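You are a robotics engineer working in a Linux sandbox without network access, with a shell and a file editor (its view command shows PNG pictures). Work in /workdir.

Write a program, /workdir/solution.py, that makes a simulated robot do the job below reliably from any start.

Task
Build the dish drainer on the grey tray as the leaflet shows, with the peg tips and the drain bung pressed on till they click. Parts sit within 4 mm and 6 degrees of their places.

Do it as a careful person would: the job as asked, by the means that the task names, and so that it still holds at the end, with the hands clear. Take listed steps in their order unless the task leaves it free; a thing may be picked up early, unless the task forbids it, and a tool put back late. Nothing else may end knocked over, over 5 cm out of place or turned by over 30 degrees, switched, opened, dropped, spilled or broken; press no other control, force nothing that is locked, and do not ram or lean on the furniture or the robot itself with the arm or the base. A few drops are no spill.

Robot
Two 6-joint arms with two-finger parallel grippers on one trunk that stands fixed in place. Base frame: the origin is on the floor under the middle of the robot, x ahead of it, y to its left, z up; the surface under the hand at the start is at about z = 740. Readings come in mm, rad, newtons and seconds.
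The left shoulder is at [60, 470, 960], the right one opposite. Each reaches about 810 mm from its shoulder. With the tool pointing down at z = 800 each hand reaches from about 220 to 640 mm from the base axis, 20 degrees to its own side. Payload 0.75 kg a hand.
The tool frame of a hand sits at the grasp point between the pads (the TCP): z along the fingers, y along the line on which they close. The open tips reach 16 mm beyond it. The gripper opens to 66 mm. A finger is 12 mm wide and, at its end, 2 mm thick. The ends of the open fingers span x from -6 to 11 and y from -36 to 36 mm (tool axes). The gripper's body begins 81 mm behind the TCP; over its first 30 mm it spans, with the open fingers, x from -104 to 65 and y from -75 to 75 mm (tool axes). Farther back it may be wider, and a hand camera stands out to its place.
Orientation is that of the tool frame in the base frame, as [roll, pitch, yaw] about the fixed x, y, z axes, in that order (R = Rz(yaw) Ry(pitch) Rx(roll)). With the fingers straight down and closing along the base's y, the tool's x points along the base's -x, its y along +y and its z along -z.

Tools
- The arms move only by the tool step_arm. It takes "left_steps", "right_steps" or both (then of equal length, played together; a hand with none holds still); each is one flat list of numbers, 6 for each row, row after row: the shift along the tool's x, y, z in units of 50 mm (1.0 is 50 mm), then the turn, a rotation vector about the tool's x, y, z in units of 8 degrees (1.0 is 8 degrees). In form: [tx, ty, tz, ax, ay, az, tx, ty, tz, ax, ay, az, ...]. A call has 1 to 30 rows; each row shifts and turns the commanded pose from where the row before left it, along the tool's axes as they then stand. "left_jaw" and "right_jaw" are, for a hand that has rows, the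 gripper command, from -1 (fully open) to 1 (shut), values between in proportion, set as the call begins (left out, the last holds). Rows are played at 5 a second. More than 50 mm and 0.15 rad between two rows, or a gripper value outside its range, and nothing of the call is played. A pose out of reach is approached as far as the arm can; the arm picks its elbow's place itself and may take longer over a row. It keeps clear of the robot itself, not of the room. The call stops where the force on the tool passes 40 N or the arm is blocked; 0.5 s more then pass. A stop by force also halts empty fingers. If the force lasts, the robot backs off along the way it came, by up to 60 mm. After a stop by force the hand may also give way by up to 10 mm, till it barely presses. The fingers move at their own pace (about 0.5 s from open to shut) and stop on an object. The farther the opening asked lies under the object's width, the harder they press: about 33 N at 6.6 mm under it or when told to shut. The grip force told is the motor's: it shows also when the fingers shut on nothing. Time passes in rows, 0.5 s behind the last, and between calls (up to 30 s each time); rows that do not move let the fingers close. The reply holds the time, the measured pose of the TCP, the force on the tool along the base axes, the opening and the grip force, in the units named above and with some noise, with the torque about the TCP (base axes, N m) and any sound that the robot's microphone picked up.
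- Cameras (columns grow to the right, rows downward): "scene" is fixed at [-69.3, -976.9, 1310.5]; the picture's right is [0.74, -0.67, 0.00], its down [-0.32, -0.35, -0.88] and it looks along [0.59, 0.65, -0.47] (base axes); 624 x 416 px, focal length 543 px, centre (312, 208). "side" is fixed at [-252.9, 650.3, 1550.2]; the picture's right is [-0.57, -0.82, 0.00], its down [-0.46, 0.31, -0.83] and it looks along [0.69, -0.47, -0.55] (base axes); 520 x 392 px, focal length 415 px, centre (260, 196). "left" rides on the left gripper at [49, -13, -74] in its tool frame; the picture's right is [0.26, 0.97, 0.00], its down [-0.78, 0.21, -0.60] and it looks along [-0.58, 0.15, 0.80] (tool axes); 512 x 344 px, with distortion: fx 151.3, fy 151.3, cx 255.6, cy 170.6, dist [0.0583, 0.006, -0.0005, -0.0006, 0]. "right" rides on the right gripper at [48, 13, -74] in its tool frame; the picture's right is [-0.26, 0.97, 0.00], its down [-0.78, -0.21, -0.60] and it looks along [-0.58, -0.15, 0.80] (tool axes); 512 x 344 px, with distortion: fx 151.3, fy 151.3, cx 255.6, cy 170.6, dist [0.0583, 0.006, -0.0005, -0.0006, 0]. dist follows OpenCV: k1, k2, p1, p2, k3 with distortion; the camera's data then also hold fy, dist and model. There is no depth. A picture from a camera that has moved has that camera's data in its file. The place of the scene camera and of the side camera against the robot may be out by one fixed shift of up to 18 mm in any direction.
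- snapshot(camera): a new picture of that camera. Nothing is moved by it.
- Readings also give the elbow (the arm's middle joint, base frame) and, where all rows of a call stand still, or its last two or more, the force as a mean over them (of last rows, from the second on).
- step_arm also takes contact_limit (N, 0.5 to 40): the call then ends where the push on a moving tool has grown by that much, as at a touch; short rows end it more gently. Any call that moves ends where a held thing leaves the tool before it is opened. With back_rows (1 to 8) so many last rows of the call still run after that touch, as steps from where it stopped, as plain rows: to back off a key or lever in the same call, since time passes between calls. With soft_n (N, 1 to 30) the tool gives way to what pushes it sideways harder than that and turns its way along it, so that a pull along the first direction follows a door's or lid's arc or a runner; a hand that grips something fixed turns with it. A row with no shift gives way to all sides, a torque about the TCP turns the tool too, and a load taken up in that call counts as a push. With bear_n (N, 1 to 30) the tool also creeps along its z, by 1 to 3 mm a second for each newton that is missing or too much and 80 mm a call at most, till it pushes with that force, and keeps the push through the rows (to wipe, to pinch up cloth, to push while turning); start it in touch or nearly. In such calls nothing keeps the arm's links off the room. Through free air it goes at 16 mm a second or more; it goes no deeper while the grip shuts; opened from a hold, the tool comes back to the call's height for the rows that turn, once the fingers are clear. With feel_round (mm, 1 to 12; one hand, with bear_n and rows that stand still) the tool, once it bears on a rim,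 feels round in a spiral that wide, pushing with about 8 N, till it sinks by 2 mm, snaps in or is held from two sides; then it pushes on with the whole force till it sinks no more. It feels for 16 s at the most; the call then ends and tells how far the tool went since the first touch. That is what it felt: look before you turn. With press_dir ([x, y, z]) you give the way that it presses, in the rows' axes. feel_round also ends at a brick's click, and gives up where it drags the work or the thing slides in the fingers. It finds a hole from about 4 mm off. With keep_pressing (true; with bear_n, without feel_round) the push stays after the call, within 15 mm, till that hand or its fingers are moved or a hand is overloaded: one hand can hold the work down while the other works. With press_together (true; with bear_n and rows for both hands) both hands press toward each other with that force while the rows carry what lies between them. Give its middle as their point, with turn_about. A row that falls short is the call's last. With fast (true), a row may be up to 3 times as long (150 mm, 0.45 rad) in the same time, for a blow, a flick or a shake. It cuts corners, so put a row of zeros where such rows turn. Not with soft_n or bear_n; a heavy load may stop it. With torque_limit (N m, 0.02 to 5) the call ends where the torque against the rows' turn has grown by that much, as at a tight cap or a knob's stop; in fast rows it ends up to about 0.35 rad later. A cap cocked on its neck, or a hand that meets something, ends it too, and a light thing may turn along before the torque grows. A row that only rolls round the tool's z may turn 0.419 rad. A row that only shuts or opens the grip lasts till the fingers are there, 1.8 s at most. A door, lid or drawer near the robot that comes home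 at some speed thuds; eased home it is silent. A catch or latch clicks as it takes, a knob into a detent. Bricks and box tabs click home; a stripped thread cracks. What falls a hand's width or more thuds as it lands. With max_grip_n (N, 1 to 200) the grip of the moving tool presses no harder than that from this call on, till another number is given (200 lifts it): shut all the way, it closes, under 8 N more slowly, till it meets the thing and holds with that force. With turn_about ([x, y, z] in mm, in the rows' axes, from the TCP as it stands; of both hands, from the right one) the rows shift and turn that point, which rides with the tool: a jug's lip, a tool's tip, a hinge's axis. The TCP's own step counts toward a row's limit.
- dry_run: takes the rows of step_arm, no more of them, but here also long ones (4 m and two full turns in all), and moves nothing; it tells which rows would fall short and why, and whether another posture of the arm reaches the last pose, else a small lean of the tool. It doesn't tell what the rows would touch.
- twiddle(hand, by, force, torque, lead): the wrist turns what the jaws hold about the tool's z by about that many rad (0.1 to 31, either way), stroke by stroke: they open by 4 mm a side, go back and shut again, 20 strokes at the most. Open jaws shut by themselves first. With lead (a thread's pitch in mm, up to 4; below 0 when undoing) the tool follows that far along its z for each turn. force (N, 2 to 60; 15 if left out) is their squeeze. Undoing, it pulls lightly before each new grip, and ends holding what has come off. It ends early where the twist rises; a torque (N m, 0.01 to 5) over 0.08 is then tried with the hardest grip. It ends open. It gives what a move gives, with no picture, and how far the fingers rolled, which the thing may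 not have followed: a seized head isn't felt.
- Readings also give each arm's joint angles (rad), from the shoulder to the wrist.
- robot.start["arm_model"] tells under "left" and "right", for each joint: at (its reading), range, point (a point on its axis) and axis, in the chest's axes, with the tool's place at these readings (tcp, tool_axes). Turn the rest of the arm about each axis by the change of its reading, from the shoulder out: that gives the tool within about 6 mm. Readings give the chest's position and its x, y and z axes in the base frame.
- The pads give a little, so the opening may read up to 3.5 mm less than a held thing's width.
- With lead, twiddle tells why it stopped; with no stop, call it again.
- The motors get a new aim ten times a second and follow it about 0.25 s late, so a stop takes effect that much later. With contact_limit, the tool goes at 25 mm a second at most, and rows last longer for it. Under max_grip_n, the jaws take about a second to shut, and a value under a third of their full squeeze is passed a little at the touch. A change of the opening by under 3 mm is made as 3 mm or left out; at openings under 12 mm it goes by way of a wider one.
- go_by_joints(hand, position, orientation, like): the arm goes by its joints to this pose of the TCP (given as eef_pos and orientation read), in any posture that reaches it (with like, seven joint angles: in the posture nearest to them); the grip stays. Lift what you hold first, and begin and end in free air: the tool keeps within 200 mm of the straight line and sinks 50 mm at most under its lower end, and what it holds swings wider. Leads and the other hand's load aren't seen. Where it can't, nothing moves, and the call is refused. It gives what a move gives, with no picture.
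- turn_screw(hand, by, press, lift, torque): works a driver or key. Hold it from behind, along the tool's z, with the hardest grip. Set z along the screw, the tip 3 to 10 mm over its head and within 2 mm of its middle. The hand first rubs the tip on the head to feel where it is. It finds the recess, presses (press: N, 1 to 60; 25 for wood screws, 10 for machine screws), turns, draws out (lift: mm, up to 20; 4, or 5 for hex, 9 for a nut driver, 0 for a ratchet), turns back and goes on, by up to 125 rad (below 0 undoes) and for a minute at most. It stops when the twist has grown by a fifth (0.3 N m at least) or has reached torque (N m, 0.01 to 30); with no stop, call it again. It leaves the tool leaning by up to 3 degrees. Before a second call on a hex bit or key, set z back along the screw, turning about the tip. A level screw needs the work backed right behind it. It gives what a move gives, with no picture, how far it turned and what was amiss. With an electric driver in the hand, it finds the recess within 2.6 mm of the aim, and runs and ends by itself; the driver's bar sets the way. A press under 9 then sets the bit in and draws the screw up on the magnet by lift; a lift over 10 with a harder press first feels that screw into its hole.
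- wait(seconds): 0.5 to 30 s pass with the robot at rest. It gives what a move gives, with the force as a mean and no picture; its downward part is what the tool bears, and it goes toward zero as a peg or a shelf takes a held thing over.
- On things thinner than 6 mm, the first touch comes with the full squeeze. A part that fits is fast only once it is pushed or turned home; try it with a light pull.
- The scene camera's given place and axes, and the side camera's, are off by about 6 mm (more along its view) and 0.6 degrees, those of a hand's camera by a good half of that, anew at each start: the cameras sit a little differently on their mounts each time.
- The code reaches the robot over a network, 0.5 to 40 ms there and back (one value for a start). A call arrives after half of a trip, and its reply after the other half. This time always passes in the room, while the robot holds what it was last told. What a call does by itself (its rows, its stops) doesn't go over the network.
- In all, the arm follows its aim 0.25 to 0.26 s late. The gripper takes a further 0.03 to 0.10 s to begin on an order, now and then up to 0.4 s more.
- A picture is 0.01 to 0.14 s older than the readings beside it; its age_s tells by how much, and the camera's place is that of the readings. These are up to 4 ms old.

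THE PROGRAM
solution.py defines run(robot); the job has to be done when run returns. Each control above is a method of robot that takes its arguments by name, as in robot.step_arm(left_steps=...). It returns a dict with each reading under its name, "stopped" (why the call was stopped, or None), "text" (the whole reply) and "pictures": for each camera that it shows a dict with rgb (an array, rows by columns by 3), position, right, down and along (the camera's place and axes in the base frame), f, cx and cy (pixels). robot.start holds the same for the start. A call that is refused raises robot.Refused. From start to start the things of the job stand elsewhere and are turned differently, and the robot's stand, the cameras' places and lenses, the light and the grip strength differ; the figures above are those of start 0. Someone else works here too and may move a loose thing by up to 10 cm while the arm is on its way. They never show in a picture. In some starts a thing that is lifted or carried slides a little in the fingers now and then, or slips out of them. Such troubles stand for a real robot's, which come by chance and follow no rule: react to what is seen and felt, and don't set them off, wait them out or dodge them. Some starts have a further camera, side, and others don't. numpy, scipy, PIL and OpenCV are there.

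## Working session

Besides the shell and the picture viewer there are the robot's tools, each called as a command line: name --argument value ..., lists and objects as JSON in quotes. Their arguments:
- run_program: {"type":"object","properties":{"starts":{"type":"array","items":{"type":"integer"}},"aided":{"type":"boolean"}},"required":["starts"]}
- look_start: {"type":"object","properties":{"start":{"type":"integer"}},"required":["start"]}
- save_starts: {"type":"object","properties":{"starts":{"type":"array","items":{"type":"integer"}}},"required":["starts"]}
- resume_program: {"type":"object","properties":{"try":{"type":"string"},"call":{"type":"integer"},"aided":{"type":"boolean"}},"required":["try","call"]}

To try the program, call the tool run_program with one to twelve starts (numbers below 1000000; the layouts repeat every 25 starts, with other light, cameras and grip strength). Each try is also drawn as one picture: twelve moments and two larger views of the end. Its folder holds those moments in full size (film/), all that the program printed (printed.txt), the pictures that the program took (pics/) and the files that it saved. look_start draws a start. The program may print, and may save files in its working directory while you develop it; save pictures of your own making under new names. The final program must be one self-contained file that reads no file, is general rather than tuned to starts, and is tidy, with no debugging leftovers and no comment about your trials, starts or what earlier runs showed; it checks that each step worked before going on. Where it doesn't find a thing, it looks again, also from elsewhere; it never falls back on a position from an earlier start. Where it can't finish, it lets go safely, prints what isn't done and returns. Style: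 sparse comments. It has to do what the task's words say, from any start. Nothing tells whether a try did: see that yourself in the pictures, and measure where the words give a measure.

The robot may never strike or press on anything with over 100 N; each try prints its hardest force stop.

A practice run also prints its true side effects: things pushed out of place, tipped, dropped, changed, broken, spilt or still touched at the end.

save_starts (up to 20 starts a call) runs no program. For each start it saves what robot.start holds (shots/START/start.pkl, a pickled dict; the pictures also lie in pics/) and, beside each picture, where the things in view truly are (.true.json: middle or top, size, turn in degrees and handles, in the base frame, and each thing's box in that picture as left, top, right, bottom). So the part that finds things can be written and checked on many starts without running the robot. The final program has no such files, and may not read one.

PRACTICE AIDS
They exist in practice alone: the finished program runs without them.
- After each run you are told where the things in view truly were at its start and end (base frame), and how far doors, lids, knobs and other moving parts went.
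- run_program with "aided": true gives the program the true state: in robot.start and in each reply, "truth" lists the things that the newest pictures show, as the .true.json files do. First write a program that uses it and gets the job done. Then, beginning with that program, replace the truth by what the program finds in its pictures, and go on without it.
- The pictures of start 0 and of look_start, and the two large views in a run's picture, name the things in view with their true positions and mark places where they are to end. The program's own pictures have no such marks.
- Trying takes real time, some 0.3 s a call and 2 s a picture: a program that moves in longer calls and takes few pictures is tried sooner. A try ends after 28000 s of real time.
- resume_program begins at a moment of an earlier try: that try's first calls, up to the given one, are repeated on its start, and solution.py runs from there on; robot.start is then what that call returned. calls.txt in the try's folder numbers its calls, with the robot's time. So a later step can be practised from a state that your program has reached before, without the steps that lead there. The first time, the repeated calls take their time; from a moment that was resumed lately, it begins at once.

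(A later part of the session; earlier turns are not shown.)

```bash
cd /workdir; cat dev/src/c_vision.py
```

```text
SWELL = 0.3  # pixels by which blur and light can make a thing look stouter or slimmer
USUAL = {'mat': 0.78, 'holder': 0.72, 'tray': 0.66, 'hoop rail': 0.78, 'peg rail': 0.78, 'hoop': 0.54, 'peg': 0.58,
         'tip': 0.72, 'bung': 0.6, 'cup': 0.7, 'strainer': 0.6, 'finger+': 0.8, 'finger-': 0.8}


def outline(marks, eye, up):
    """Where the marks lie as seen from the eye, their outward directions, their tints and how plainly they face it."""
    points, along, radius = marks[:, :3], marks[:, 3:6], marks[:, 12]
    sight = eye[..., None, :] - points
    across = sight - along * dot(sight, along)[..., None]
    slants = np.array([dot(unit(sight), marks[:, k:k + 3]) for k in (6, 9)])
    first, second = slants > 0.04
    plain = np.where((slants > 0.04) & (slants < 0.15), 0.3, 1).prod(0)
    lean, across = np.minimum(radius / np.maximum(norm(across), 1e-6), 1)[..., None], unit(across)
    points = points + radius[:, None] * (across * lean + cross(along, across) * np.sqrt(1 - lean ** 2))
    along = np.where((first | (radius > 0))[..., None], along, -along)
    tint = np.where(first & second, marks[:, 14], marks[:, 15]).astype(int)
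    light = first * (up @ marks[:, 6:9].T) - second * (up @ marks[:, 9:12].T)
    tint = np.where(tint == LIT, BRIGHT * (light > 0.4) + DARK * (light < -0.4), tint)
    tint[(tint == PALE) & (np.abs(light) < 0.7)] = WARM
    return points, along, tint, plain * (first | second | ((radius > 0) & (lean[..., 0] < 0.85)))


def hidden(eye, points, things):
    """Which points have a solid between them and the eye."""
    far = norm(points - eye)
    rays = (points - eye) / far[:, None]
    result = np.zeros(len(points), bool)
    rods = [np.zeros((0, 8))]
    if not len(points):
        return result
    for thing in things:
        T, grow = thing.T, thing.margin
        for planes in thing.shape.hulls:
            normals = planes[:, :3] @ T[:3, :3].T
            height = normals @ (eye - T[:3, 3]) + planes[:, 3] - grow
            rate = normals @ rays.T + 1e-9
            meets = -height[:, None] / rate
            enter = np.where(rate < 0, meets, 0).max(0)
            result |= (enter < np.where(rate > 0, meets, 1e9).min(0)) & (enter < far - 0.5)
        own = thing.shape.rods
        if len(own):
            rods.append(np.hstack([carry(T, own[:, :3]), carry(T, own[:, 3:6]), own[:, 6:] * (1, 0) + grow]))
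    rods = np.vstack(rods)
    length, axis = norm(rods[:, 3:6] - rods[:, :3]), unit(rods[:, 3:6] - rods[:, :3])
    height = dot(eye - rods[:, :3], axis)
    aside = eye - rods[:, :3] - axis * height[:, None]
    rate, b = rays @ axis.T + 1e-9, rays @ aside.T
    a = 1 - rate * rate + 1e-9
    root = b * b - a * (dot(aside, aside) - rods[:, 6] ** 2)
    i, j = np.nonzero(root > 0)
    a, b, root = a[i, j], b[i, j], np.sqrt(root[i, j])
    ends = np.array([-rods[j, 7] - height[j], length[j] + rods[j, 7] - height[j]]) / rate[i, j]
    enter, leave = np.maximum((-b - root) / a, ends.min(0)), np.minimum((root - b) / a, ends.max(0))
    result[i[(enter < leave) & (leave > 0) & (enter < far[i] - 0.5)]] = True
    return result


def edge_strength(change, tint):
    """From 0 to 1: how much a relative change of colour, going outward, is like the expected edge."""
    size = np.sqrt(np.abs(2 * dot(change, change) - 5 * dot(change, TINTS[BRIGHT]) ** 2))
    agrees = np.clip(0.5 - dot(change, TINTS[tint]) / (0.25 * size + 0.004), 0.1, 1)
    return size ** 2 / (size ** 2 + 0.035 ** 2) * np.where(tint == ANY, np.float32(0.8), agrees)


@functools.lru_cache(4)
def smoothed(view):
    return cv2.GaussianBlur(view.rgb.astype(np.float32), (0, 0), 0.55)


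@functools.lru_cache(4)
def slopes(view, blur):
    soft = cv2.GaussianBlur(np.log(smoothed(view) + 40), (0, 0), blur)
    return [cv2.Sobel(soft, cv2.CV_32F, i, 1 - i, ksize=1, scale=0.2 + 0.25 * blur) for i in (1, 0)]


class View:
    """One picture; its camera is a frame of the map."""

    def __init__(self, picture, camera):
        self.camera, self.rgb = camera, picture['rgb']
        self.focal = np.array([picture['f'], picture.get('fy', picture['f'])])
        self.centre = np.array([picture['cx'], picture['cy']])
        self.lens = np.array(picture.get('dist', np.zeros(5)), float)
        self.clear = np.pad(np.ones(np.subtract(self.rgb.shape[:2], 6), np.uint8), 3)
        self.fingers, self.blockers = [], []

    def frozen(self, ground, explained):
        """The same picture, with the camera fixed to the ground and with the fingers and the explained pixels struck out."""
        result = copy.copy(self)
        result.camera, result.clear = Fixture(ground, self.camera.T), self.clear.copy()
        result.fingers = [placed(finger.kind, finger.T, finger.margin) for finger in self.fingers]
        result.clear[tuple(explained.round().astype(int).T[::-1])] = 0
        for finger in self.fingers:
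            for corners in finger.shape.corners:
                points = carry(inv(self.camera.T) @ finger.T, (corners[:, None] + corners).reshape(-1, 3) / 2)
                outline_pixels = cv2.convexHull(self.project(points[points[:, 2] > 5]).clip(-999, 999).astype(np.int32))
                cv2.fillConvexPoly(result.clear, outline_pixels, 0)
        result.clear = cv2.erode(result.clear, np.ones((7, 7), np.uint8))
        return result

    def project(self, points):
        """Pixels of points given in the camera's frame."""
        depth = np.maximum(points[..., 2], 1e-3)
        x, y = np.clip(points[..., 0] / depth, -4, 4), np.clip(points[..., 1] / depth, -4, 4)
        r = x * x + y * y
        k1, k2, p1, p2, _ = self.lens.tolist()
        gain = 1 + r * (k1 + r * k2) + 2 * p1 * y + 2 * p2 * x
        (fx, fy), (cx, cy) = self.focal.tolist(), self.centre.tolist()
        return np.stack([(x * gain + p2 * r) * fx + cx, (y * gain + p1 * r) * fy + cy], -1)

    def contains(self, pixels):
        found = cv2.remap(self.clear, np.array(pixels, np.float32, ndmin=3), None, cv2.INTER_NEAREST) if pixels.size else np.zeros(0)
        return found.reshape(pixels.shape[:-1]) > 0

    def trace(self, marks, relative):
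        """Marks of a thing at poses relative to the camera: points, pixels, outward normals, weights and tints."""
        eye = -dot(np.swapaxes(relative[..., :3, :3], -1, -2), relative[..., None, :3, 3])
        points, along, tint, facing = outline(marks, eye, self.camera.T[2, :3] @ relative[..., :3, :3])
        seen = carry(relative, points)
        pixels = self.project(seen)
        step = (self.project(carry(relative, points + along * 0.1)) - pixels) * 10
        weight = np.minimum(norm(step) * marks[:, 13] / 3, 1) * facing * (self.contains(pixels) & (seen[..., 2] > 8))
        return seen, pixels, unit(step)[..., ::-1] * [-1, 1], weight, tint

    def pushes(self, seen, pixels, normals):
        """How far outward the marks move in the picture for a shift along each of the camera's axes."""
        return np.stack([dot(self.project(seen + axis * 0.05) - pixels, normals) / 0.05 for axis in np.eye(3)], 1)

    def nearest_edges(self, pixels, normals, tint, spread):
        """For each mark: how far outward the likeliest edge lies, and its strength."""
        reach = np.ceil(2.5 * spread.max()) + 1
        steps = np.arange(-reach, reach + 0.1, 0.5)
        grid = pixels[:, None] + normals[:, None] * steps[:, None]
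        sideways = (normals[:, ::-1] * [-0.9, 0.9])[:, None]
        profile = sum(cv2.remap(smoothed(self), (grid + k * sideways).astype(np.float32), None, cv2.INTER_CUBIC,
                                borderMode=cv2.BORDER_REPLICATE) for k in (-1, 0, 1)) / 3
        change, steps = profile[:, 2:] - profile[:, :-2], steps[1:-1]
        size = norm(change)
        worth = edge_strength(change / (profile[:, 1:-1] + 40), tint[:, None])
        worth[:, 1:-1] *= (size[:, 1:-1] >= size[:, :-2]) & (size[:, 1:-1] > size[:, 2:])
        best = np.argmax((worth * np.exp(-0.5 * (steps / spread[:, None]) ** 2))[:, 1:-1], axis=1) + 1
        rows = np.arange(len(best))
        a, b, c = (size[rows, best + k] for k in (-1, 0, 1))
        return steps[best] + 0.25 * np.clip((a - c) / np.minimum(a - 2 * b + c, -1e-6), -1, 1), worth[rows, best]

    def response(self, pixels, normals, tint, blur):
        """Edge strength right at the pixels, in the picture blurred so far."""
        gx, gy = (cv2.remap(g, pixels.astype(np.float32), None, cv2.INTER_LINEAR) for g in slopes(self, blur))
        nx, ny = normals[..., :1].astype(np.float32), normals[..., 1:].astype(np.float32)
        across, along = gx * nx + gy * ny, gx * ny - gy * nx
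        return edge_strength(across, tint) / (1 + 4 * dot(along, along) / (dot(across, across) + 1e-9))

    def darkness(self, thing):
        """From 0 to 1: how much of a thing's inside is far darker than the picture's bright parts."""
        shape = thing.shape
        pixels = self.project(carry(inv(self.camera.T) @ thing.T, blend_points(shape.middle, shape.probes[:, :3], 0.5)))
        inner = cv2.remap(smoothed(self), np.float32([pixels]), None, cv2.INTER_LINEAR, borderMode=cv2.BORDER_REPLICATE).max(-1)
        return np.clip(4 - 5 * inner / np.percentile(self.rgb[:120:4, ::4].max(-1), 80), 0, 1).mean()

    def votes(self, kind, T, shifts, blur):
        """The summed edge strength of a thing at pose T, for each shift, and how much of it showed."""
        back, shape = inv(self.camera.T), SHAPES[kind]
        seen, pixels, normals, weight, tint = self.trace(shape.marks[::2], back @ T)
        shown = (weight > 0) & ~hidden(0 * EZ, seen, [placed(kind, back @ T, -0.3)])
        if not shown.any():
            return np.zeros(len(shifts)), 0
        centre = carry(T, shape.middle)
        moves = self.project(carry(back, centre + shifts)) - self.project(carry(back, centre))
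        return self.response(pixels[shown] + moves[:, None], normals[shown], tint[shown], blur) @ weight[shown], weight[shown].sum()


class Fixture:
    """A pose that goes with a frame and has no errors of its own."""

    def __init__(self, parent, T):
        self.parent, self.local, self.twists = parent, inv(parent.T) @ T, parent.twists

    @property
    def T(self):
        return self.parent.T @ self.local


class Frame:
    """A pose in a parent frame, with six error states in the map: shifts and turns about a pivot."""
    shape, margin = None, -0.3

    def __init__(self, chart, parent, local, sigma):
        self.chart, self.states = chart, chart.allot(6)
        self.attach(parent, local, sigma)

    def attach(self, parent, local, sigma, pivot=None):
        self.parent, self.local = parent, local
        self.pivot = np.zeros(3) if pivot is None else carry(inv(local), np.asarray(pivot, float))
        self.chart.reset(self.states, sigma)

    @property
    def T(self):
        return self.local if self.parent is None else self.parent.T @ self.local

    def twists(self):
        """The frame's twist in the world for each state of the map."""
        if self.parent is None:
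            result, axes = np.zeros((6, len(self.chart.cov))), np.eye(3)
        else:
            result, axes = self.parent.twists(), self.parent.T[:3, :3].T
        result[:3, self.states[:3]] = axes.T
        result[:, self.states[3:]] = screw(axes, carry(self.T, self.pivot))
        return result

    def correct(self, change):
        move = spin(change[3:], carry(self.local, self.pivot))
        move[:3, 3] += change[:3]
        self.local = move @ self.local

    def loosen(self, sigma):
        self.chart.cov[self.states, self.states] += np.square(sigma)


class Thing(Frame):
    def __init__(self, chart, kind, parent, local, sigma):
        super().__init__(chart, parent, local, sigma)
        self.kind, self.shape = kind, SHAPES[kind]
        self.match = self.shown = 0
        self.lost, self.level = False, 1
        chart.things.append(self)


class Chart:
    """The map: frames, their joint covariance, and how a picture corrects them."""

    def __init__(self):
        self.cov, self.owners, self.things = np.zeros((0, 0)), [], []
        self.random = np.random.default_rng(0)

    def allot(self, count):
        first = len(self.cov)
        self.cov = np.pad(self.cov, (0, count))
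        return np.arange(first, first + count)

    def reset(self, states, sigma):
        self.cov[states, :] = self.cov[:, states] = 0
        self.cov[states, states] = np.square(sigma)

    def shift(self, change):
        for owner in self.owners + self.things:
            if change[owner.states].any():
                owner.correct(change[owner.states])

    def save(self):
        return self.cov.copy(), [(owner, dict(vars(owner))) for owner in self.owners + self.things]

    def restore(self, saved):
        self.cov = saved[0].copy()
        for owner, values in saved[1]:
            vars(owner).update(values)

    def register(self, view, things, good=0.85, least=0.62, tries=3):
        """Fits things whose common place in the picture is unsure; keeps the best of some tries, if any will do."""
        before = best = self.save()
        for attempt in range(tries + 1):
            self.restore(before)
            self.fit(view, things, self.search(view, things, 700 * attempt) if attempt else None, (4, 3, 2, 1.5, 1.2, 1, 1))
            if quality(things) > least:
                best, least = self.save(), quality(things) + 0.02
            if least > good:
                break
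        self.restore(best)
        return best is not before

    def relative_twists(self, view, thing):
        """How the thing moves in the camera's frame with each state."""
        back = inv(view.camera.T)
        adjoint = np.zeros((6, 6))
        adjoint[:3, :3] = adjoint[3:, 3:] = back[:3, :3]
        adjoint[:3, 3:] = cross(back[:3, 3], back[:3, :3].T).T
        return adjoint @ (thing.twists() - view.camera.twists())

    def visible(self, view, things):
        """For each thing, the marks that should show."""
        camera = view.camera.T
        traces = [view.trace(t.shape.marks, inv(camera) @ t.T) for t in things]
        points = np.vstack([tr[0][tr[3] > 0] for tr in traces])
        owner = np.concatenate([np.full((tr[3] > 0).sum(), t.margin > 0) for t, tr in zip(things, traces)])
        covered = np.zeros(len(points), bool)
        solid = [t for t in self.things if t.margin < 0 and (t in things or not t.lost)]
        covered[~owner] = hidden(camera[:3, 3], carry(camera, points[~owner]), solid + view.fingers + view.blockers)
        covered[owner] = hidden(camera[:3, 3], carry(camera, points[owner]), solid)
        result, first = {}, 0
        for thing, tr in zip(things, traces):
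            marks = thing.shape.marks[tr[3] > 0]
            result[thing], first = marks[~covered[first:first + len(marks)]], first + len(marks)
        return result

    def search(self, view, things, count=1200):
        """Moves the things together to where their edges agree best, as far as their uncertainty allows."""
        camera = inv(view.camera.T)
        traces = [view.trace(m, camera @ t.T) for t, m in self.visible(view, things).items()]
        seen, pixels, normals, weight, tint = (np.concatenate(x) for x in zip(*traces))
        if len(seen) < 12 or weight.sum() < 3:
            return
        pick = self.random.choice(len(seen), min(160, (weight > 0).sum()), replace=False, p=weight / weight.sum())
        twists, middle = self.relative_twists(view, things[0]), seen[pick].mean(0)
        twists[:3] += cross(twists[3:].T, middle).T
        cov = twists @ self.cov @ twists.T + np.diag([1e-4] * 3 + [1e-9] * 3)
        root = np.linalg.cholesky(cov)

        def place(draws):
            moves = draws @ root.T
            return view.project(carry(np.float32(pose(moves[:, :3] + middle, moves[:, 3:])), np.float32(seen[pick] - middle)))

        draws = self.random.normal(size=(count, 6))
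        spread = np.median(norm(place(draws[:30]) - pixels[pick]))
        for blur in (5, 3.5, 2.4, 1.6, 1.1, 0.8, 0.8):
            if blur > max(0.6 * spread, 1.1):
                continue
            at = place(draws)
            score = np.where(view.contains(at), view.response(at, normals[pick], tint[pick], blur), 0.25).mean(1)
            best = draws[np.argsort(0.004 * dot(draws, draws) - score)[:count // 40]]
            parents = best[self.random.integers(len(best), size=(2, count // 2))]
            draws = parents[0] + self.random.normal(size=(count // 2, 1)) * 0.25 * (parents[1] - parents[0])
            draws += self.random.normal(size=draws.shape) * self.random.uniform(0.2, 1.5, (len(draws), 1)) * min(blur / spread, 0.6)
            draws[:len(best)] = best
        moved = self.cov @ twists.T @ np.linalg.solve(cov, root @ best[0])
        self.shift(moved)
        return moved

    def fit(self, view, things=None, moved=None, spreads=(2.5, 2, 1.5, 1.2, 1, 1), keep=True):
        """Corrects the map by the picture's edges. Each thing is told how much of it showed and matched."""
        things = self.things if things is None else things
        moved = np.zeros(len(self.cov)) if moved is None else moved
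        for turn, spread in enumerate(spreads):
            if turn in (0, len(spreads) - 2):
                for thing in things:
                    thing.match = thing.shown = 0
                shown = {t: m for t, m in self.visible(view, things).items() if len(m) > 5}
                if not shown:
                    return
                twists = np.array([self.relative_twists(view, t) for t in shown])
                active = np.flatnonzero(twists.any(axis=(0, 1)))
                twists, size, cov = twists[..., active], len(active), self.cov[:, active]
            camera = inv(view.camera.T)
            traces = [view.trace(m, camera @ t.T) for t, m in shown.items()]
            seen, pixels, normals, weight, tint = (np.concatenate(x) for x in zip(*traces))
            gap, strength = view.nearest_edges(pixels, normals, tint, np.full(len(pixels), spread))
            push = view.pushes(seen, pixels, normals)
            rows = np.hstack([push, cross(seen, push)])
            ends = np.cumsum([0] + [len(m) for m in shown.values()])
            change = np.zeros(len(moved))
            for _ in range(2):
                info, pull = np.zeros((size, size)), np.zeros(size)
                for thing, A, a, b in zip(shown, twists, ends, ends[1:]):
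                    J, w = rows[a:b], weight[a:b]
                    miss = gap[a:b] - J @ (A @ change[active])
                    thing.shown, ways = w.sum(), w[:, None] * shown[thing][:, 3:6] ** 2
                    ways *= (ways.sum(0) + 3) ** -0.5
                    thing.match = (strength[a:b] * np.exp(-(miss / 0.9) ** 2)) @ ways.sum(1) / max(ways.sum(), 1e-6)
                    w = w * strength[a:b] / (1 + (miss / (0.7 * spread)) ** 2) ** 2 / 0.8 ** 2
                    weighted = (J - w @ J / (w.sum() + SWELL ** -2)).T * w
                    own = weighted @ J
                    slack = np.hstack([np.eye(6, 3) * 0.15, screw(np.eye(3), seen[a:b].mean(0)) * 0.001])
                    damp = inv(np.eye(6) + own @ slack @ slack.T)
                    info += A.T @ (damp @ own) @ A
                    pull += A.T @ (damp @ weighted @ gap[a:b])
                shrink = np.eye(size) + info @ cov[active]
                change = cov @ np.linalg.solve(shrink, pull + info @ moved[active]) - moved
            self.shift(change)
            moved = moved + change
        if keep:
            drop = cov @ np.linalg.solve(shrink, info) @ cov.T
            self.cov = self.cov - (drop + drop.T) / 2


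def moved_marks(marks, T):
    result = marks.copy()
    result[:, :3] = carry(T, marks[:, :3])
    result[:, 3:12] = (marks[:, 3:12].reshape(-1, 3, 3) @ T[:3, :3].T).reshape(-1, 9)
    return result


def quality(things):
    """How well the things matched, where 1 is usual."""
    return sum(t.match * t.shown / (USUAL[t.kind] * t.level) for t in things) / (sum(t.shown for t in things) + 3)
```

```bash
cd /workdir; cat dev/src/h_world.py dev/src/e_find.py dev/src/g_solid.py
```

```text
DOWN = pose(turn=EY * np.pi)
HOOP_SLOTS = [pose((0, y, 4)) for y in range(-85, 86, 34)]
PEG_SLOTS = [pose((-126, y, 4)) for y in (-65, 0, 65)]
LOOSE = {'cup': 1, 'strainer': 1, 'peg rail': 1, 'hoop rail': 2, 'tip': 3, 'bung': 1}
SEARCH_LOW, SEARCH_HIGH = np.array([-360, -860]), np.array([190, 230])


def hand_pose(place, yaw=0, lean=0, toward=0):
    """The tool pointing down, turned by yaw and then leaning its tip toward a bearing; in degrees."""
    axis = np.array([np.sin(toward * DEG), -np.cos(toward * DEG), 0])
    return pose(place, axis * lean * DEG) @ pose(turn=EZ * yaw * DEG) @ DOWN


def middle(thing):
    return carry(thing.T, thing.shape.middle)


def spine(kind):
    """Points well inside a thing."""
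    return SHAPES[kind].middle + np.linspace(-70, 70, 5)[:, None] * EX * ('rail' in kind) + EZ * 43 * (kind == 'hoop')


def inside(T, points, low, high):
    """How far inside a rectangle of a level frame the points lie."""
    local = (points[..., :2] - T[:2, 3]) @ T[:2, :2]
    return np.minimum(local - low, high - local).min(-1)


class World(Chart):
    """The map of the robot, the bench and the parts."""

    def __init__(self, robot):
        super().__init__()
        self.robot, self.arms, self.handled, self.clicks = robot, [], set(), 0
        self.left, self.right = self.arms = [Arm(self, hand) for hand in ('left', 'right')]
        self.mat = self.holder = self.tray = None

    def picture(self, camera):
        return self.robot.snapshot(camera=camera)['pictures'][camera]

    def call(self, tool, **arguments):
        reply = getattr(self.robot, tool)(**arguments)
        self.clicks += 'snap' in reply['text']
        for arm in self.arms:
            arm.read(reply)
        return reply

    def other(self, arm):
        return self.left if arm is self.right else self.right

    def parts(self, kind):
        return [thing for thing in self.things if thing.kind == kind]

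    def family(self, things):
        """The things and all that rests on them."""
        carried = [t for t in self.things if t.parent in things and t not in things and not t.lost]
        return self.family(list(things) + carried) if carried else list(things)

    def known(self, without=()):
        """The loose things whose places are known."""
        found = self.family([self.mat] + [arm.held for arm in self.arms if arm.held])
        return [t for t in found[1:] if t not in without]

    def on_mat(self, points):
        return inside(self.mat.T, points, (D.mat_x0, D.mat_y0), (D.mat_x1, D.mat_y1))

    def over_tray(self, points):
        return inside(self.tray.T, points, (-D.rim_x, -D.rim_y), (D.rim_x, D.rim_y)) > 0

    def find_bench(self):
        picture = self.picture('scene')
        view = View(picture, SimpleNamespace(T=camera_pose(picture)))
        T = Mosaic([view], (100, -950), (850, 550), 5).seek('bench', *RESTS['bench'][0], MAT_Z, 1)[0][1]
        self.mat = Thing(self, 'mat', None, T, [15, 15, 1, 0.0005, 0.0005, 0.015])
        self.holder = Thing(self, 'holder', self.mat, pose(), [0.7, 0.7, 0.1, 0.0005, 0.0005, 0.003])
        for kind, slots in (('hoop', HOOP_SLOTS), ('peg', PEG_SLOTS)):
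            for T in slots:
                Thing(self, kind, self.holder, T, [0.5, 0.5, 0.2, 0.01, 0.01, 0.005])

    def freeze(self, view):
        """A view to seek things in: what the known things explain is left out."""
        shown = self.visible(view, [self.mat] + self.known())
        return view.frozen(self.mat, np.vstack([view.trace(marks, inv(view.camera.T) @ t.T)[1] for t, marks in shown.items()]))

    def calibrate(self, arm, views, things):
        """Learns an arm's errors from pictures it has taken, and returns those that agree with the map, frozen."""
        now, agreed = arm.reading, []
        for view in views:
            arm.turn_to(view.reading)
            if self.register(view, things):
                agreed.append(view)
        frozen = []
        for view in agreed:
            arm.turn_to(view.reading)
            self.fit(view, things, spreads=(1.5, 1, 1), keep=False)
            frozen.append(self.freeze(view))
        arm.turn_to(now)
        return frozen

    def find_mount(self, arm, views):
        """Places the hand camera by the fingers, which stay sharp in the mean of its pictures."""
        view = copy.copy(views[0])
        view.rgb = sum(v.rgb / len(views) for v in views)
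        return self.register(view, arm.fingers, good=1, least=0.55, tries=4)

    def best_views(self, thing, views, T, count):
        """The views that show most of a thing at that pose, and how much of it each would show."""
        shown = [2 * view.trace(thing.shape.marks[::2], inv(view.camera.T) @ T)[3].sum() for view in views]
        return {views[i]: shown[i] for i in np.argsort(shown)[::-1][:count] if shown[i] > 4}

    def judge(self, thing, views, T, tilt=0, parent=None):
        """Fits a thing near a guessed pose, and tells how well it matches."""
        sigma = [2.5, 2.5, 0.3, 0.001, 0.001, 0.03] + np.array([7, 7, 22, 1, 1, 0.3]) * tilt
        back = inv((parent or self.mat).T)
        thing.attach(parent or self.mat, back @ T, sigma, carry(back @ T, thing.shape.middle))
        results, views = [], self.best_views(thing, views, T, 4)
        for view in views:
            moved = self.search(view, [thing], 700) if tilt and not results else None
            self.fit(view, [thing], moved, (3, 2, 1.5, 1))
            results.append(copy.copy(thing))
        dark = np.mean([view.darkness(thing) for view in views]) if thing.kind == 'bung' and views else 1
        return quality(results) * min(sum(result.shown for result in results) / (0.5 * sum(views.values()) + 1e-6), 1) * (0.4 + 0.6 * dark)

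    def guesses(self, kind, mosaic, others):
        """Poses in which the mosaic may show a thing of that kind, the likeliest first, with a doubt for each."""
        if kind not in mosaic.guesses:
            mosaic.guesses[kind] = [
                [(score, 0.08 * (number > 0) + 0.04 * (height > 0), self.top_outward(kind, T))
                 for score, T in mosaic.seek(kind, rest, span, self.mat.T[2, 3] + height, 10, allowed) if score > 0]
                for number, (rest, span) in enumerate(RESTS[kind]) for height, allowed in self.floors(kind, mosaic.grid)]
        ranked = []
        for peaks in mosaic.guesses[kind]:
            free = [peak for peak in peaks if others.distance(carry(peak[2], spine(kind))).min() > 2]
            ranked += [(0.03 * rank + doubt * (1 + ('rail' in kind)) - score, doubt, T) for rank, (score, doubt, T) in enumerate(free)]
        return [entry[1:] for entry in sorted(ranked, key=lambda entry: entry[0])]

    def floors(self, kind, grid):
        """The heights at which things can lie, and where."""
        on_table = (inside(self.mat.T, grid, (-305, -1200), (600, 1200)) > 0) & (kind not in ('tray', 'holder'))
        floors = [(0, self.on_mat(grid) > -15), (TABLE_Z - MAT_Z, on_table & (self.on_mat(grid) < 25))]
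        if kind in self.handled:
            on_tray = self.over_tray(grid)
            floors += [(5, on_tray), (22, inside(self.holder.T, grid, (D.ho_x0, -D.ho_y), (D.ho_x1, D.ho_y)) > 0), (27, on_tray)]
        return [(height, allowed) for height, allowed in floors if allowed.any()]

    def top_outward(self, kind, T):
        """A rail on its side is taken to have rolled off the mat."""
        flipped = 'rail' in kind and np.diff(self.on_mat(carry(T, np.outer([-20, 40], EZ))))[0] > 1
        return T @ spin(EX * np.pi, SHAPES[kind].middle) if flipped and T[2, 2] < 0.5 else T

    def postures(self, thing, views, T):
        """Out of all the ways a round thing can lean, the likeliest at the place of pose T, with a doubt for each."""
        point, views = carry(T, thing.shape.middle), self.best_views(thing, views, T, 3)
        shifts = np.mgrid[-6:7, -6:7, :1].reshape(3, -1).T * (1.2 + thing.shape.size / 30)
        found = []
        for (height, _), (rest, doubt) in itertools.product(self.floors(thing.kind, point[None]), LEANS[thing.kind]) if views else ():
            T = pose((*point[:2], self.mat.T[2, 3] + height)) @ rest
            votes, shown = map(sum, zip(*(view.votes(thing.kind, T, shifts, 1.6) for view in views)))
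            found.append((votes.max() / (shown + 3) - doubt / 2, doubt, pose(shifts[votes.argmax()]) @ T))
        chosen = []
        for _, doubt, T in sorted(found, key=lambda entry: -entry[0]):
            if len(chosen) < 7 and all(T[:3, 2] @ other[:3, 2] < 0.95 or norm(T[:3, 3] - other[:3, 3]) > 7 for _, other in chosen):
                chosen.append((doubt, T))
        return chosen

    def find(self, thing, mosaic, enough=0.8):
        """Seeks a lost thing in all the ways it can lie, and leaves it where it matches best; returns how well."""
        others, results = Solid(self.known(self.family([thing])) + [placed('room', self.mat.T)]), []

        def weigh(doubt, T, tilt=0, parent=None):
            by_leaflet = thing.kind in SNAPPING and carry(inv(self.mat.T), T[:3, 3])[0] > 85
            score = self.judge(thing, mosaic.views, T, tilt, parent) - doubt - 0.2 * by_leaflet
            free = parent or others.distance(carry(thing.T, spine(thing.kind))).min() > 0
            results.append((score * bool(free), thing.T, self.save()))

        def best():
            return max(results, key=lambda result: result[0])

        weigh(0, thing.T, 0.01, None if thing.parent is self.mat else thing.parent)
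        for i, guess in enumerate(self.guesses(thing.kind, mosaic, others)[:10]):
            if i < 3 or best()[0] < 0.9:
                weigh(*guess)
        places = []
        for _, T, _ in sorted(results, key=lambda result: -result[0]) if thing.kind not in ('tray', 'holder') else ():
            if len(places) < 3 and all(norm(carry(T, thing.shape.middle) - carry(other, thing.shape.middle)) > 15 for other in places):
                places.append(T)
                if best()[0] < 0.95:
                    weigh(0.04 + 0.06 * (thing.kind not in ROUND) + 0.06 * (T[2, 2] < 0.8), T, 0.2)
        for T in places:
            for doubt, leaning in self.postures(thing, mosaic.views, T) if thing.kind in ROUND and best()[0] < enough else ():
                weigh(doubt, leaning, 0.08)
            enough = min(enough, 0.8)
        self.restore(best()[2])
        thing.loosen([1, 1, 0, 0, 0, 0.01])
        return best()[0]
def lying(kind, turn):
    """The pose in which a thing, turned so, touches a surface at height 0."""
    T = pose(turn=turn)
    marks, probes = moved_marks(SHAPES[kind].marks, T), SHAPES[kind].probes
    lowest = min(marks[:, 2].min(), (carry(T, probes[:, :3])[:, 2] - probes[:, 3]).min())
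    middle = (marks[:, :3].min(0) + marks[:, :3].max(0)) / 2
    return pose((-middle[0], -middle[1], -lowest)) @ T


RESTS = {kind: [(lying(kind, EX * tilt * DEG), span) for tilt, span in ways] for kind, ways in {
    'tray': [(0, FULL)], 'hoop rail': [(0, np.pi), (90, np.pi)], 'peg rail': [(0, np.pi), (90, np.pi)],
    'hoop': [(90, FULL)], 'peg': [(90, np.pi)], 'tip': [(0, 0), (180, 0), (90, FULL)], 'bung': [(0, 0), (180, 0), (90, FULL)],
    'cup': [(0, 0), (90, FULL)], 'strainer': [(0, 0), (100.5, FULL)]}.items()}
RESTS.update(bench=[(pose(), 30 * DEG)], holder=[(lying('holder', 0 * EX), 90 * DEG)])
SNAPPING = ('tip', 'bung')
ROUND = SNAPPING + ('cup', 'strainer')
LEANS = {kind: [(pose(turn=EZ * yaw) @ lying(kind, EX * tilt * DEG), 0.04 * (tilt > 0) + 0.2 * (tilt > 120 and kind not in SNAPPING))
                for tilt in range(0, 181, 15) for yaw in np.linspace(0, FULL, int(23 * np.sin(tilt * DEG)) + 1, endpoint=False)]
         for kind in ROUND}
UNSEEN = 30
CHROMA = (np.eye(3) - 1 / 3) * np.sqrt(2) + 1 / (3 * np.sqrt(3))


def from_above(kind, rest, count):
    """Some of the edges that a thing at rest shows from above: points, outward bearings and tints."""
    marks, eye = SHAPES[kind].marks, np.array([1.0, 2, 1e4])
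    points, along, tint, facing = outline(moved_marks(marks, rest), eye, EZ)
    shown = (facing > 0) & (np.abs(along[:, 2]) < 0.5) & ~hidden(eye, points, [placed(kind, rest, -0.3)])
    ways = (shown * np.sqrt(marks[:, 13]))[:, None] * along[:, :2] ** 2
    share = np.cumsum(ways @ ways.sum(0) ** -0.5)
    pick = np.searchsorted(share, (np.arange(count) + 0.5) / count * share[-1])
    return points[pick], np.arctan2(-along[pick, 0], along[pick, 1]), np.where('rail' in kind, BRIGHT, tint[pick])


class Mosaic:
    """The edges of some frozen views, laid on level planes, in which things are sought."""

    def __init__(self, views, low, high, cell=2.5):
        self.views, self.cell, self.layers, self.guesses = views, cell, {}, {}
        self.grid = np.moveaxis(np.mgrid[low[0]:high[0]:cell, low[1]:high[1]:cell], 0, -1).astype(np.float32)

    def layer(self, z):
        """At each cell: the edges' mean doubled direction, their mean change of colour, and if it was seen."""
        if z not in self.layers:
            points = np.dstack([self.grid, np.full(self.grid.shape[:2], z, np.float32)])
            total, weights = np.zeros(points.shape[:2] + (14,), np.float32), np.zeros(points.shape[:2], np.float32)
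            for view in self.views:
                seen = carry(inv(view.camera.T).astype(np.float32), points)
                pixels = view.project(seen).astype(np.float32)
                weight = cv2.remap(view.clear, pixels, None, cv2.INTER_NEAREST) * (seen[..., 2] > 20)
                if not weight.any():
                    continue
                weight = weight / (dot(seen, seen) / (view.focal[0] * (view.camera.T[2, 3] - z)) + 1) ** 3
                flat = cv2.remap(np.log(smoothed(view) + 40) @ CHROMA.astype(np.float32), pixels, None, cv2.INTER_LINEAR)
                flat = cv2.GaussianBlur(flat, (0, 0), 0.6)
                gx, gy = (cv2.Sobel(flat, cv2.CV_32F, i, 1 - i, scale=1 / 8) for i in (0, 1))
                xx, yy = dot(gx, gx)[..., None], dot(gy, gy)[..., None]
                faint, bold = (1 / np.sqrt(xx + yy + floor ** 2) for floor in (0.03, 0.2))
                total += np.dstack([(xx - yy) * faint ** 2, 2 * dot(gx, gy)[..., None] * faint ** 2,
                                    gx * faint, gy * faint, gx * bold, gy * bold]) * weight[..., None]
                weights += weight
            self.layers[z] = np.moveaxis(total * 127 / (weights[..., None] + 1e-9), -1, 0).round().astype(np.int8, order='C'), weights > 0
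        return self.layers[z]

    def response(self, z, bearing, tint):
        """From 0 to 255 at each cell: how much it is like an edge with that outward bearing and tint."""
        fields, seen = self.layer(z)

        def mixed(first, weights):
            return sum(field * np.float32(weight / 127) for field, weight in zip(fields[first:], weights))

        strength = np.maximum(mixed(0, [np.cos(2 * bearing), np.sin(2 * bearing)]), 0)
        agrees = mixed(8 if tint == RED else 2, -np.outer([np.cos(bearing), np.sin(bearing)], unit(TINTS[tint] @ CHROMA)).ravel())
        strength = agrees if tint == RED else strength * (0.8 if tint == ANY else np.clip(0.55 + 1.5 * agrees, 0.1, 1))
        return np.where(seen, np.uint8(strength.clip(0, 1) * 255), np.uint8(UNSEEN))

    def seek(self, kind, rest, span, floor, count, allowed=1):
        """The likeliest poses of a thing that lies so on a surface at that height, with their scores."""
        points, bearings, tints = from_above(kind, rest, 120 if kind in ('tray', 'bench') else 56)
        radius = norm(points[:, :2]).max()
        pad, (rows, columns) = int(radius / self.cell) + 2, self.grid.shape[:2]
        heights = np.round((points[:, 2] + floor) / 4) * 4
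        best, best_yaw, maps = np.zeros((rows, columns), np.float32), np.zeros((rows, columns), np.float32), {}
        for yaw in np.linspace(-span / 2, span / 2, int(span * radius / self.cell / 1.3) + 1, endpoint=False):
            cells = np.round(carry(pose(turn=EZ * yaw), points)[:, :2] / self.cell).astype(int) + pad
            total = np.zeros((rows, columns), np.uint16)
            for (i, j), z, sector, tint in zip(cells, heights, np.round((bearings + yaw) / FULL * 24) % 24, tints):
                if (z, sector, tint) not in maps:
                    maps[z, sector, tint] = np.pad(self.response(z, sector * FULL / 24, tint), pad, constant_values=UNSEEN)
                total += maps[z, sector, tint][i:i + rows, j:j + columns]
            best_yaw[total > best] = yaw
            np.maximum(best, total, out=best)
        best *= allowed / np.float32(255 * len(points))
        found = []
        for _ in range(count):
            i, j = np.unravel_index(best.argmax(), best.shape)
            found.append((best[i, j], pose((*self.grid[i, j], floor), EZ * best_yaw[i, j]) @ rest))
            near = (self.grid - self.grid[i, j]) @ about(2, best_yaw[i, j])[:2, :2]
            best[(np.abs(near) < np.maximum(np.abs(points[:, :2]).max(0) * 0.6, 12)).all(-1)] = 0
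        return found
class Solid:
    """Some placed shapes as one body, for telling how far it is from others."""

    def __init__(self, things):
        rods, planes, probes = [np.zeros((0, 7))], [], [np.zeros((0, 4))]
        for thing in things:
            T, shape = thing.T, thing.shape
            rods.append(np.c_[carry(T, shape.rods[:, :3]), carry(T, shape.rods[:, 3:6]), shape.rods[:, 6]])
            planes += [hull @ inv(T) for hull in shape.hulls]
            probes.append(np.c_[carry(T, shape.probes[:, :3]), shape.probes[:, 3]])
        rods, self.probes = np.vstack(rods), np.vstack(probes).astype(np.float32)
        self.centres, self.radii = ((rods[:, :3] + rods[:, 3:6]) / 2).astype(np.float32), rods[:, 6].astype(np.float32)
        self.halves, self.axes = norm(rods[:, :3] - self.centres).astype(np.float32), unit(rods[:, :3] - self.centres).astype(np.float32)
        self.planes = np.vstack(planes + [[0, 0, 0, 999]]).astype(np.float32)
        self.firsts = np.cumsum([0] + [len(hull) for hull in planes])

    def distance(self, points):
        points = points.astype(np.float32)
        result = np.maximum.reduceat(self.planes[:, :3] @ points.T + self.planes[:, 3:], self.firsts).min(0)
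        if len(self.radii):
            along = points @ self.axes.T - dot(self.centres, self.axes)
            square = dot(points, points)[:, None] - 2 * points @ self.centres.T + dot(self.centres, self.centres) - along ** 2
            result = np.minimum(result, np.maximum(np.sqrt(np.abs(square)) - self.radii, np.abs(along) - self.halves).min(1))
        return result

    def gap(self, other, T):
        """The distance to another solid that is carried by T."""
        theirs, ours = carry(T, other.probes[:, :3]), self.probes
        ours = ours[((ours[:, :3] > theirs.min(0) - 30) & (ours[:, :3] < theirs.max(0) + 30)).all(1)]
        return min((self.distance(theirs) - other.probes[:, 3]).min(),
                   (other.distance(carry(inv(T), ours[:, :3])) - ours[:, 3]).min(initial=99))
```

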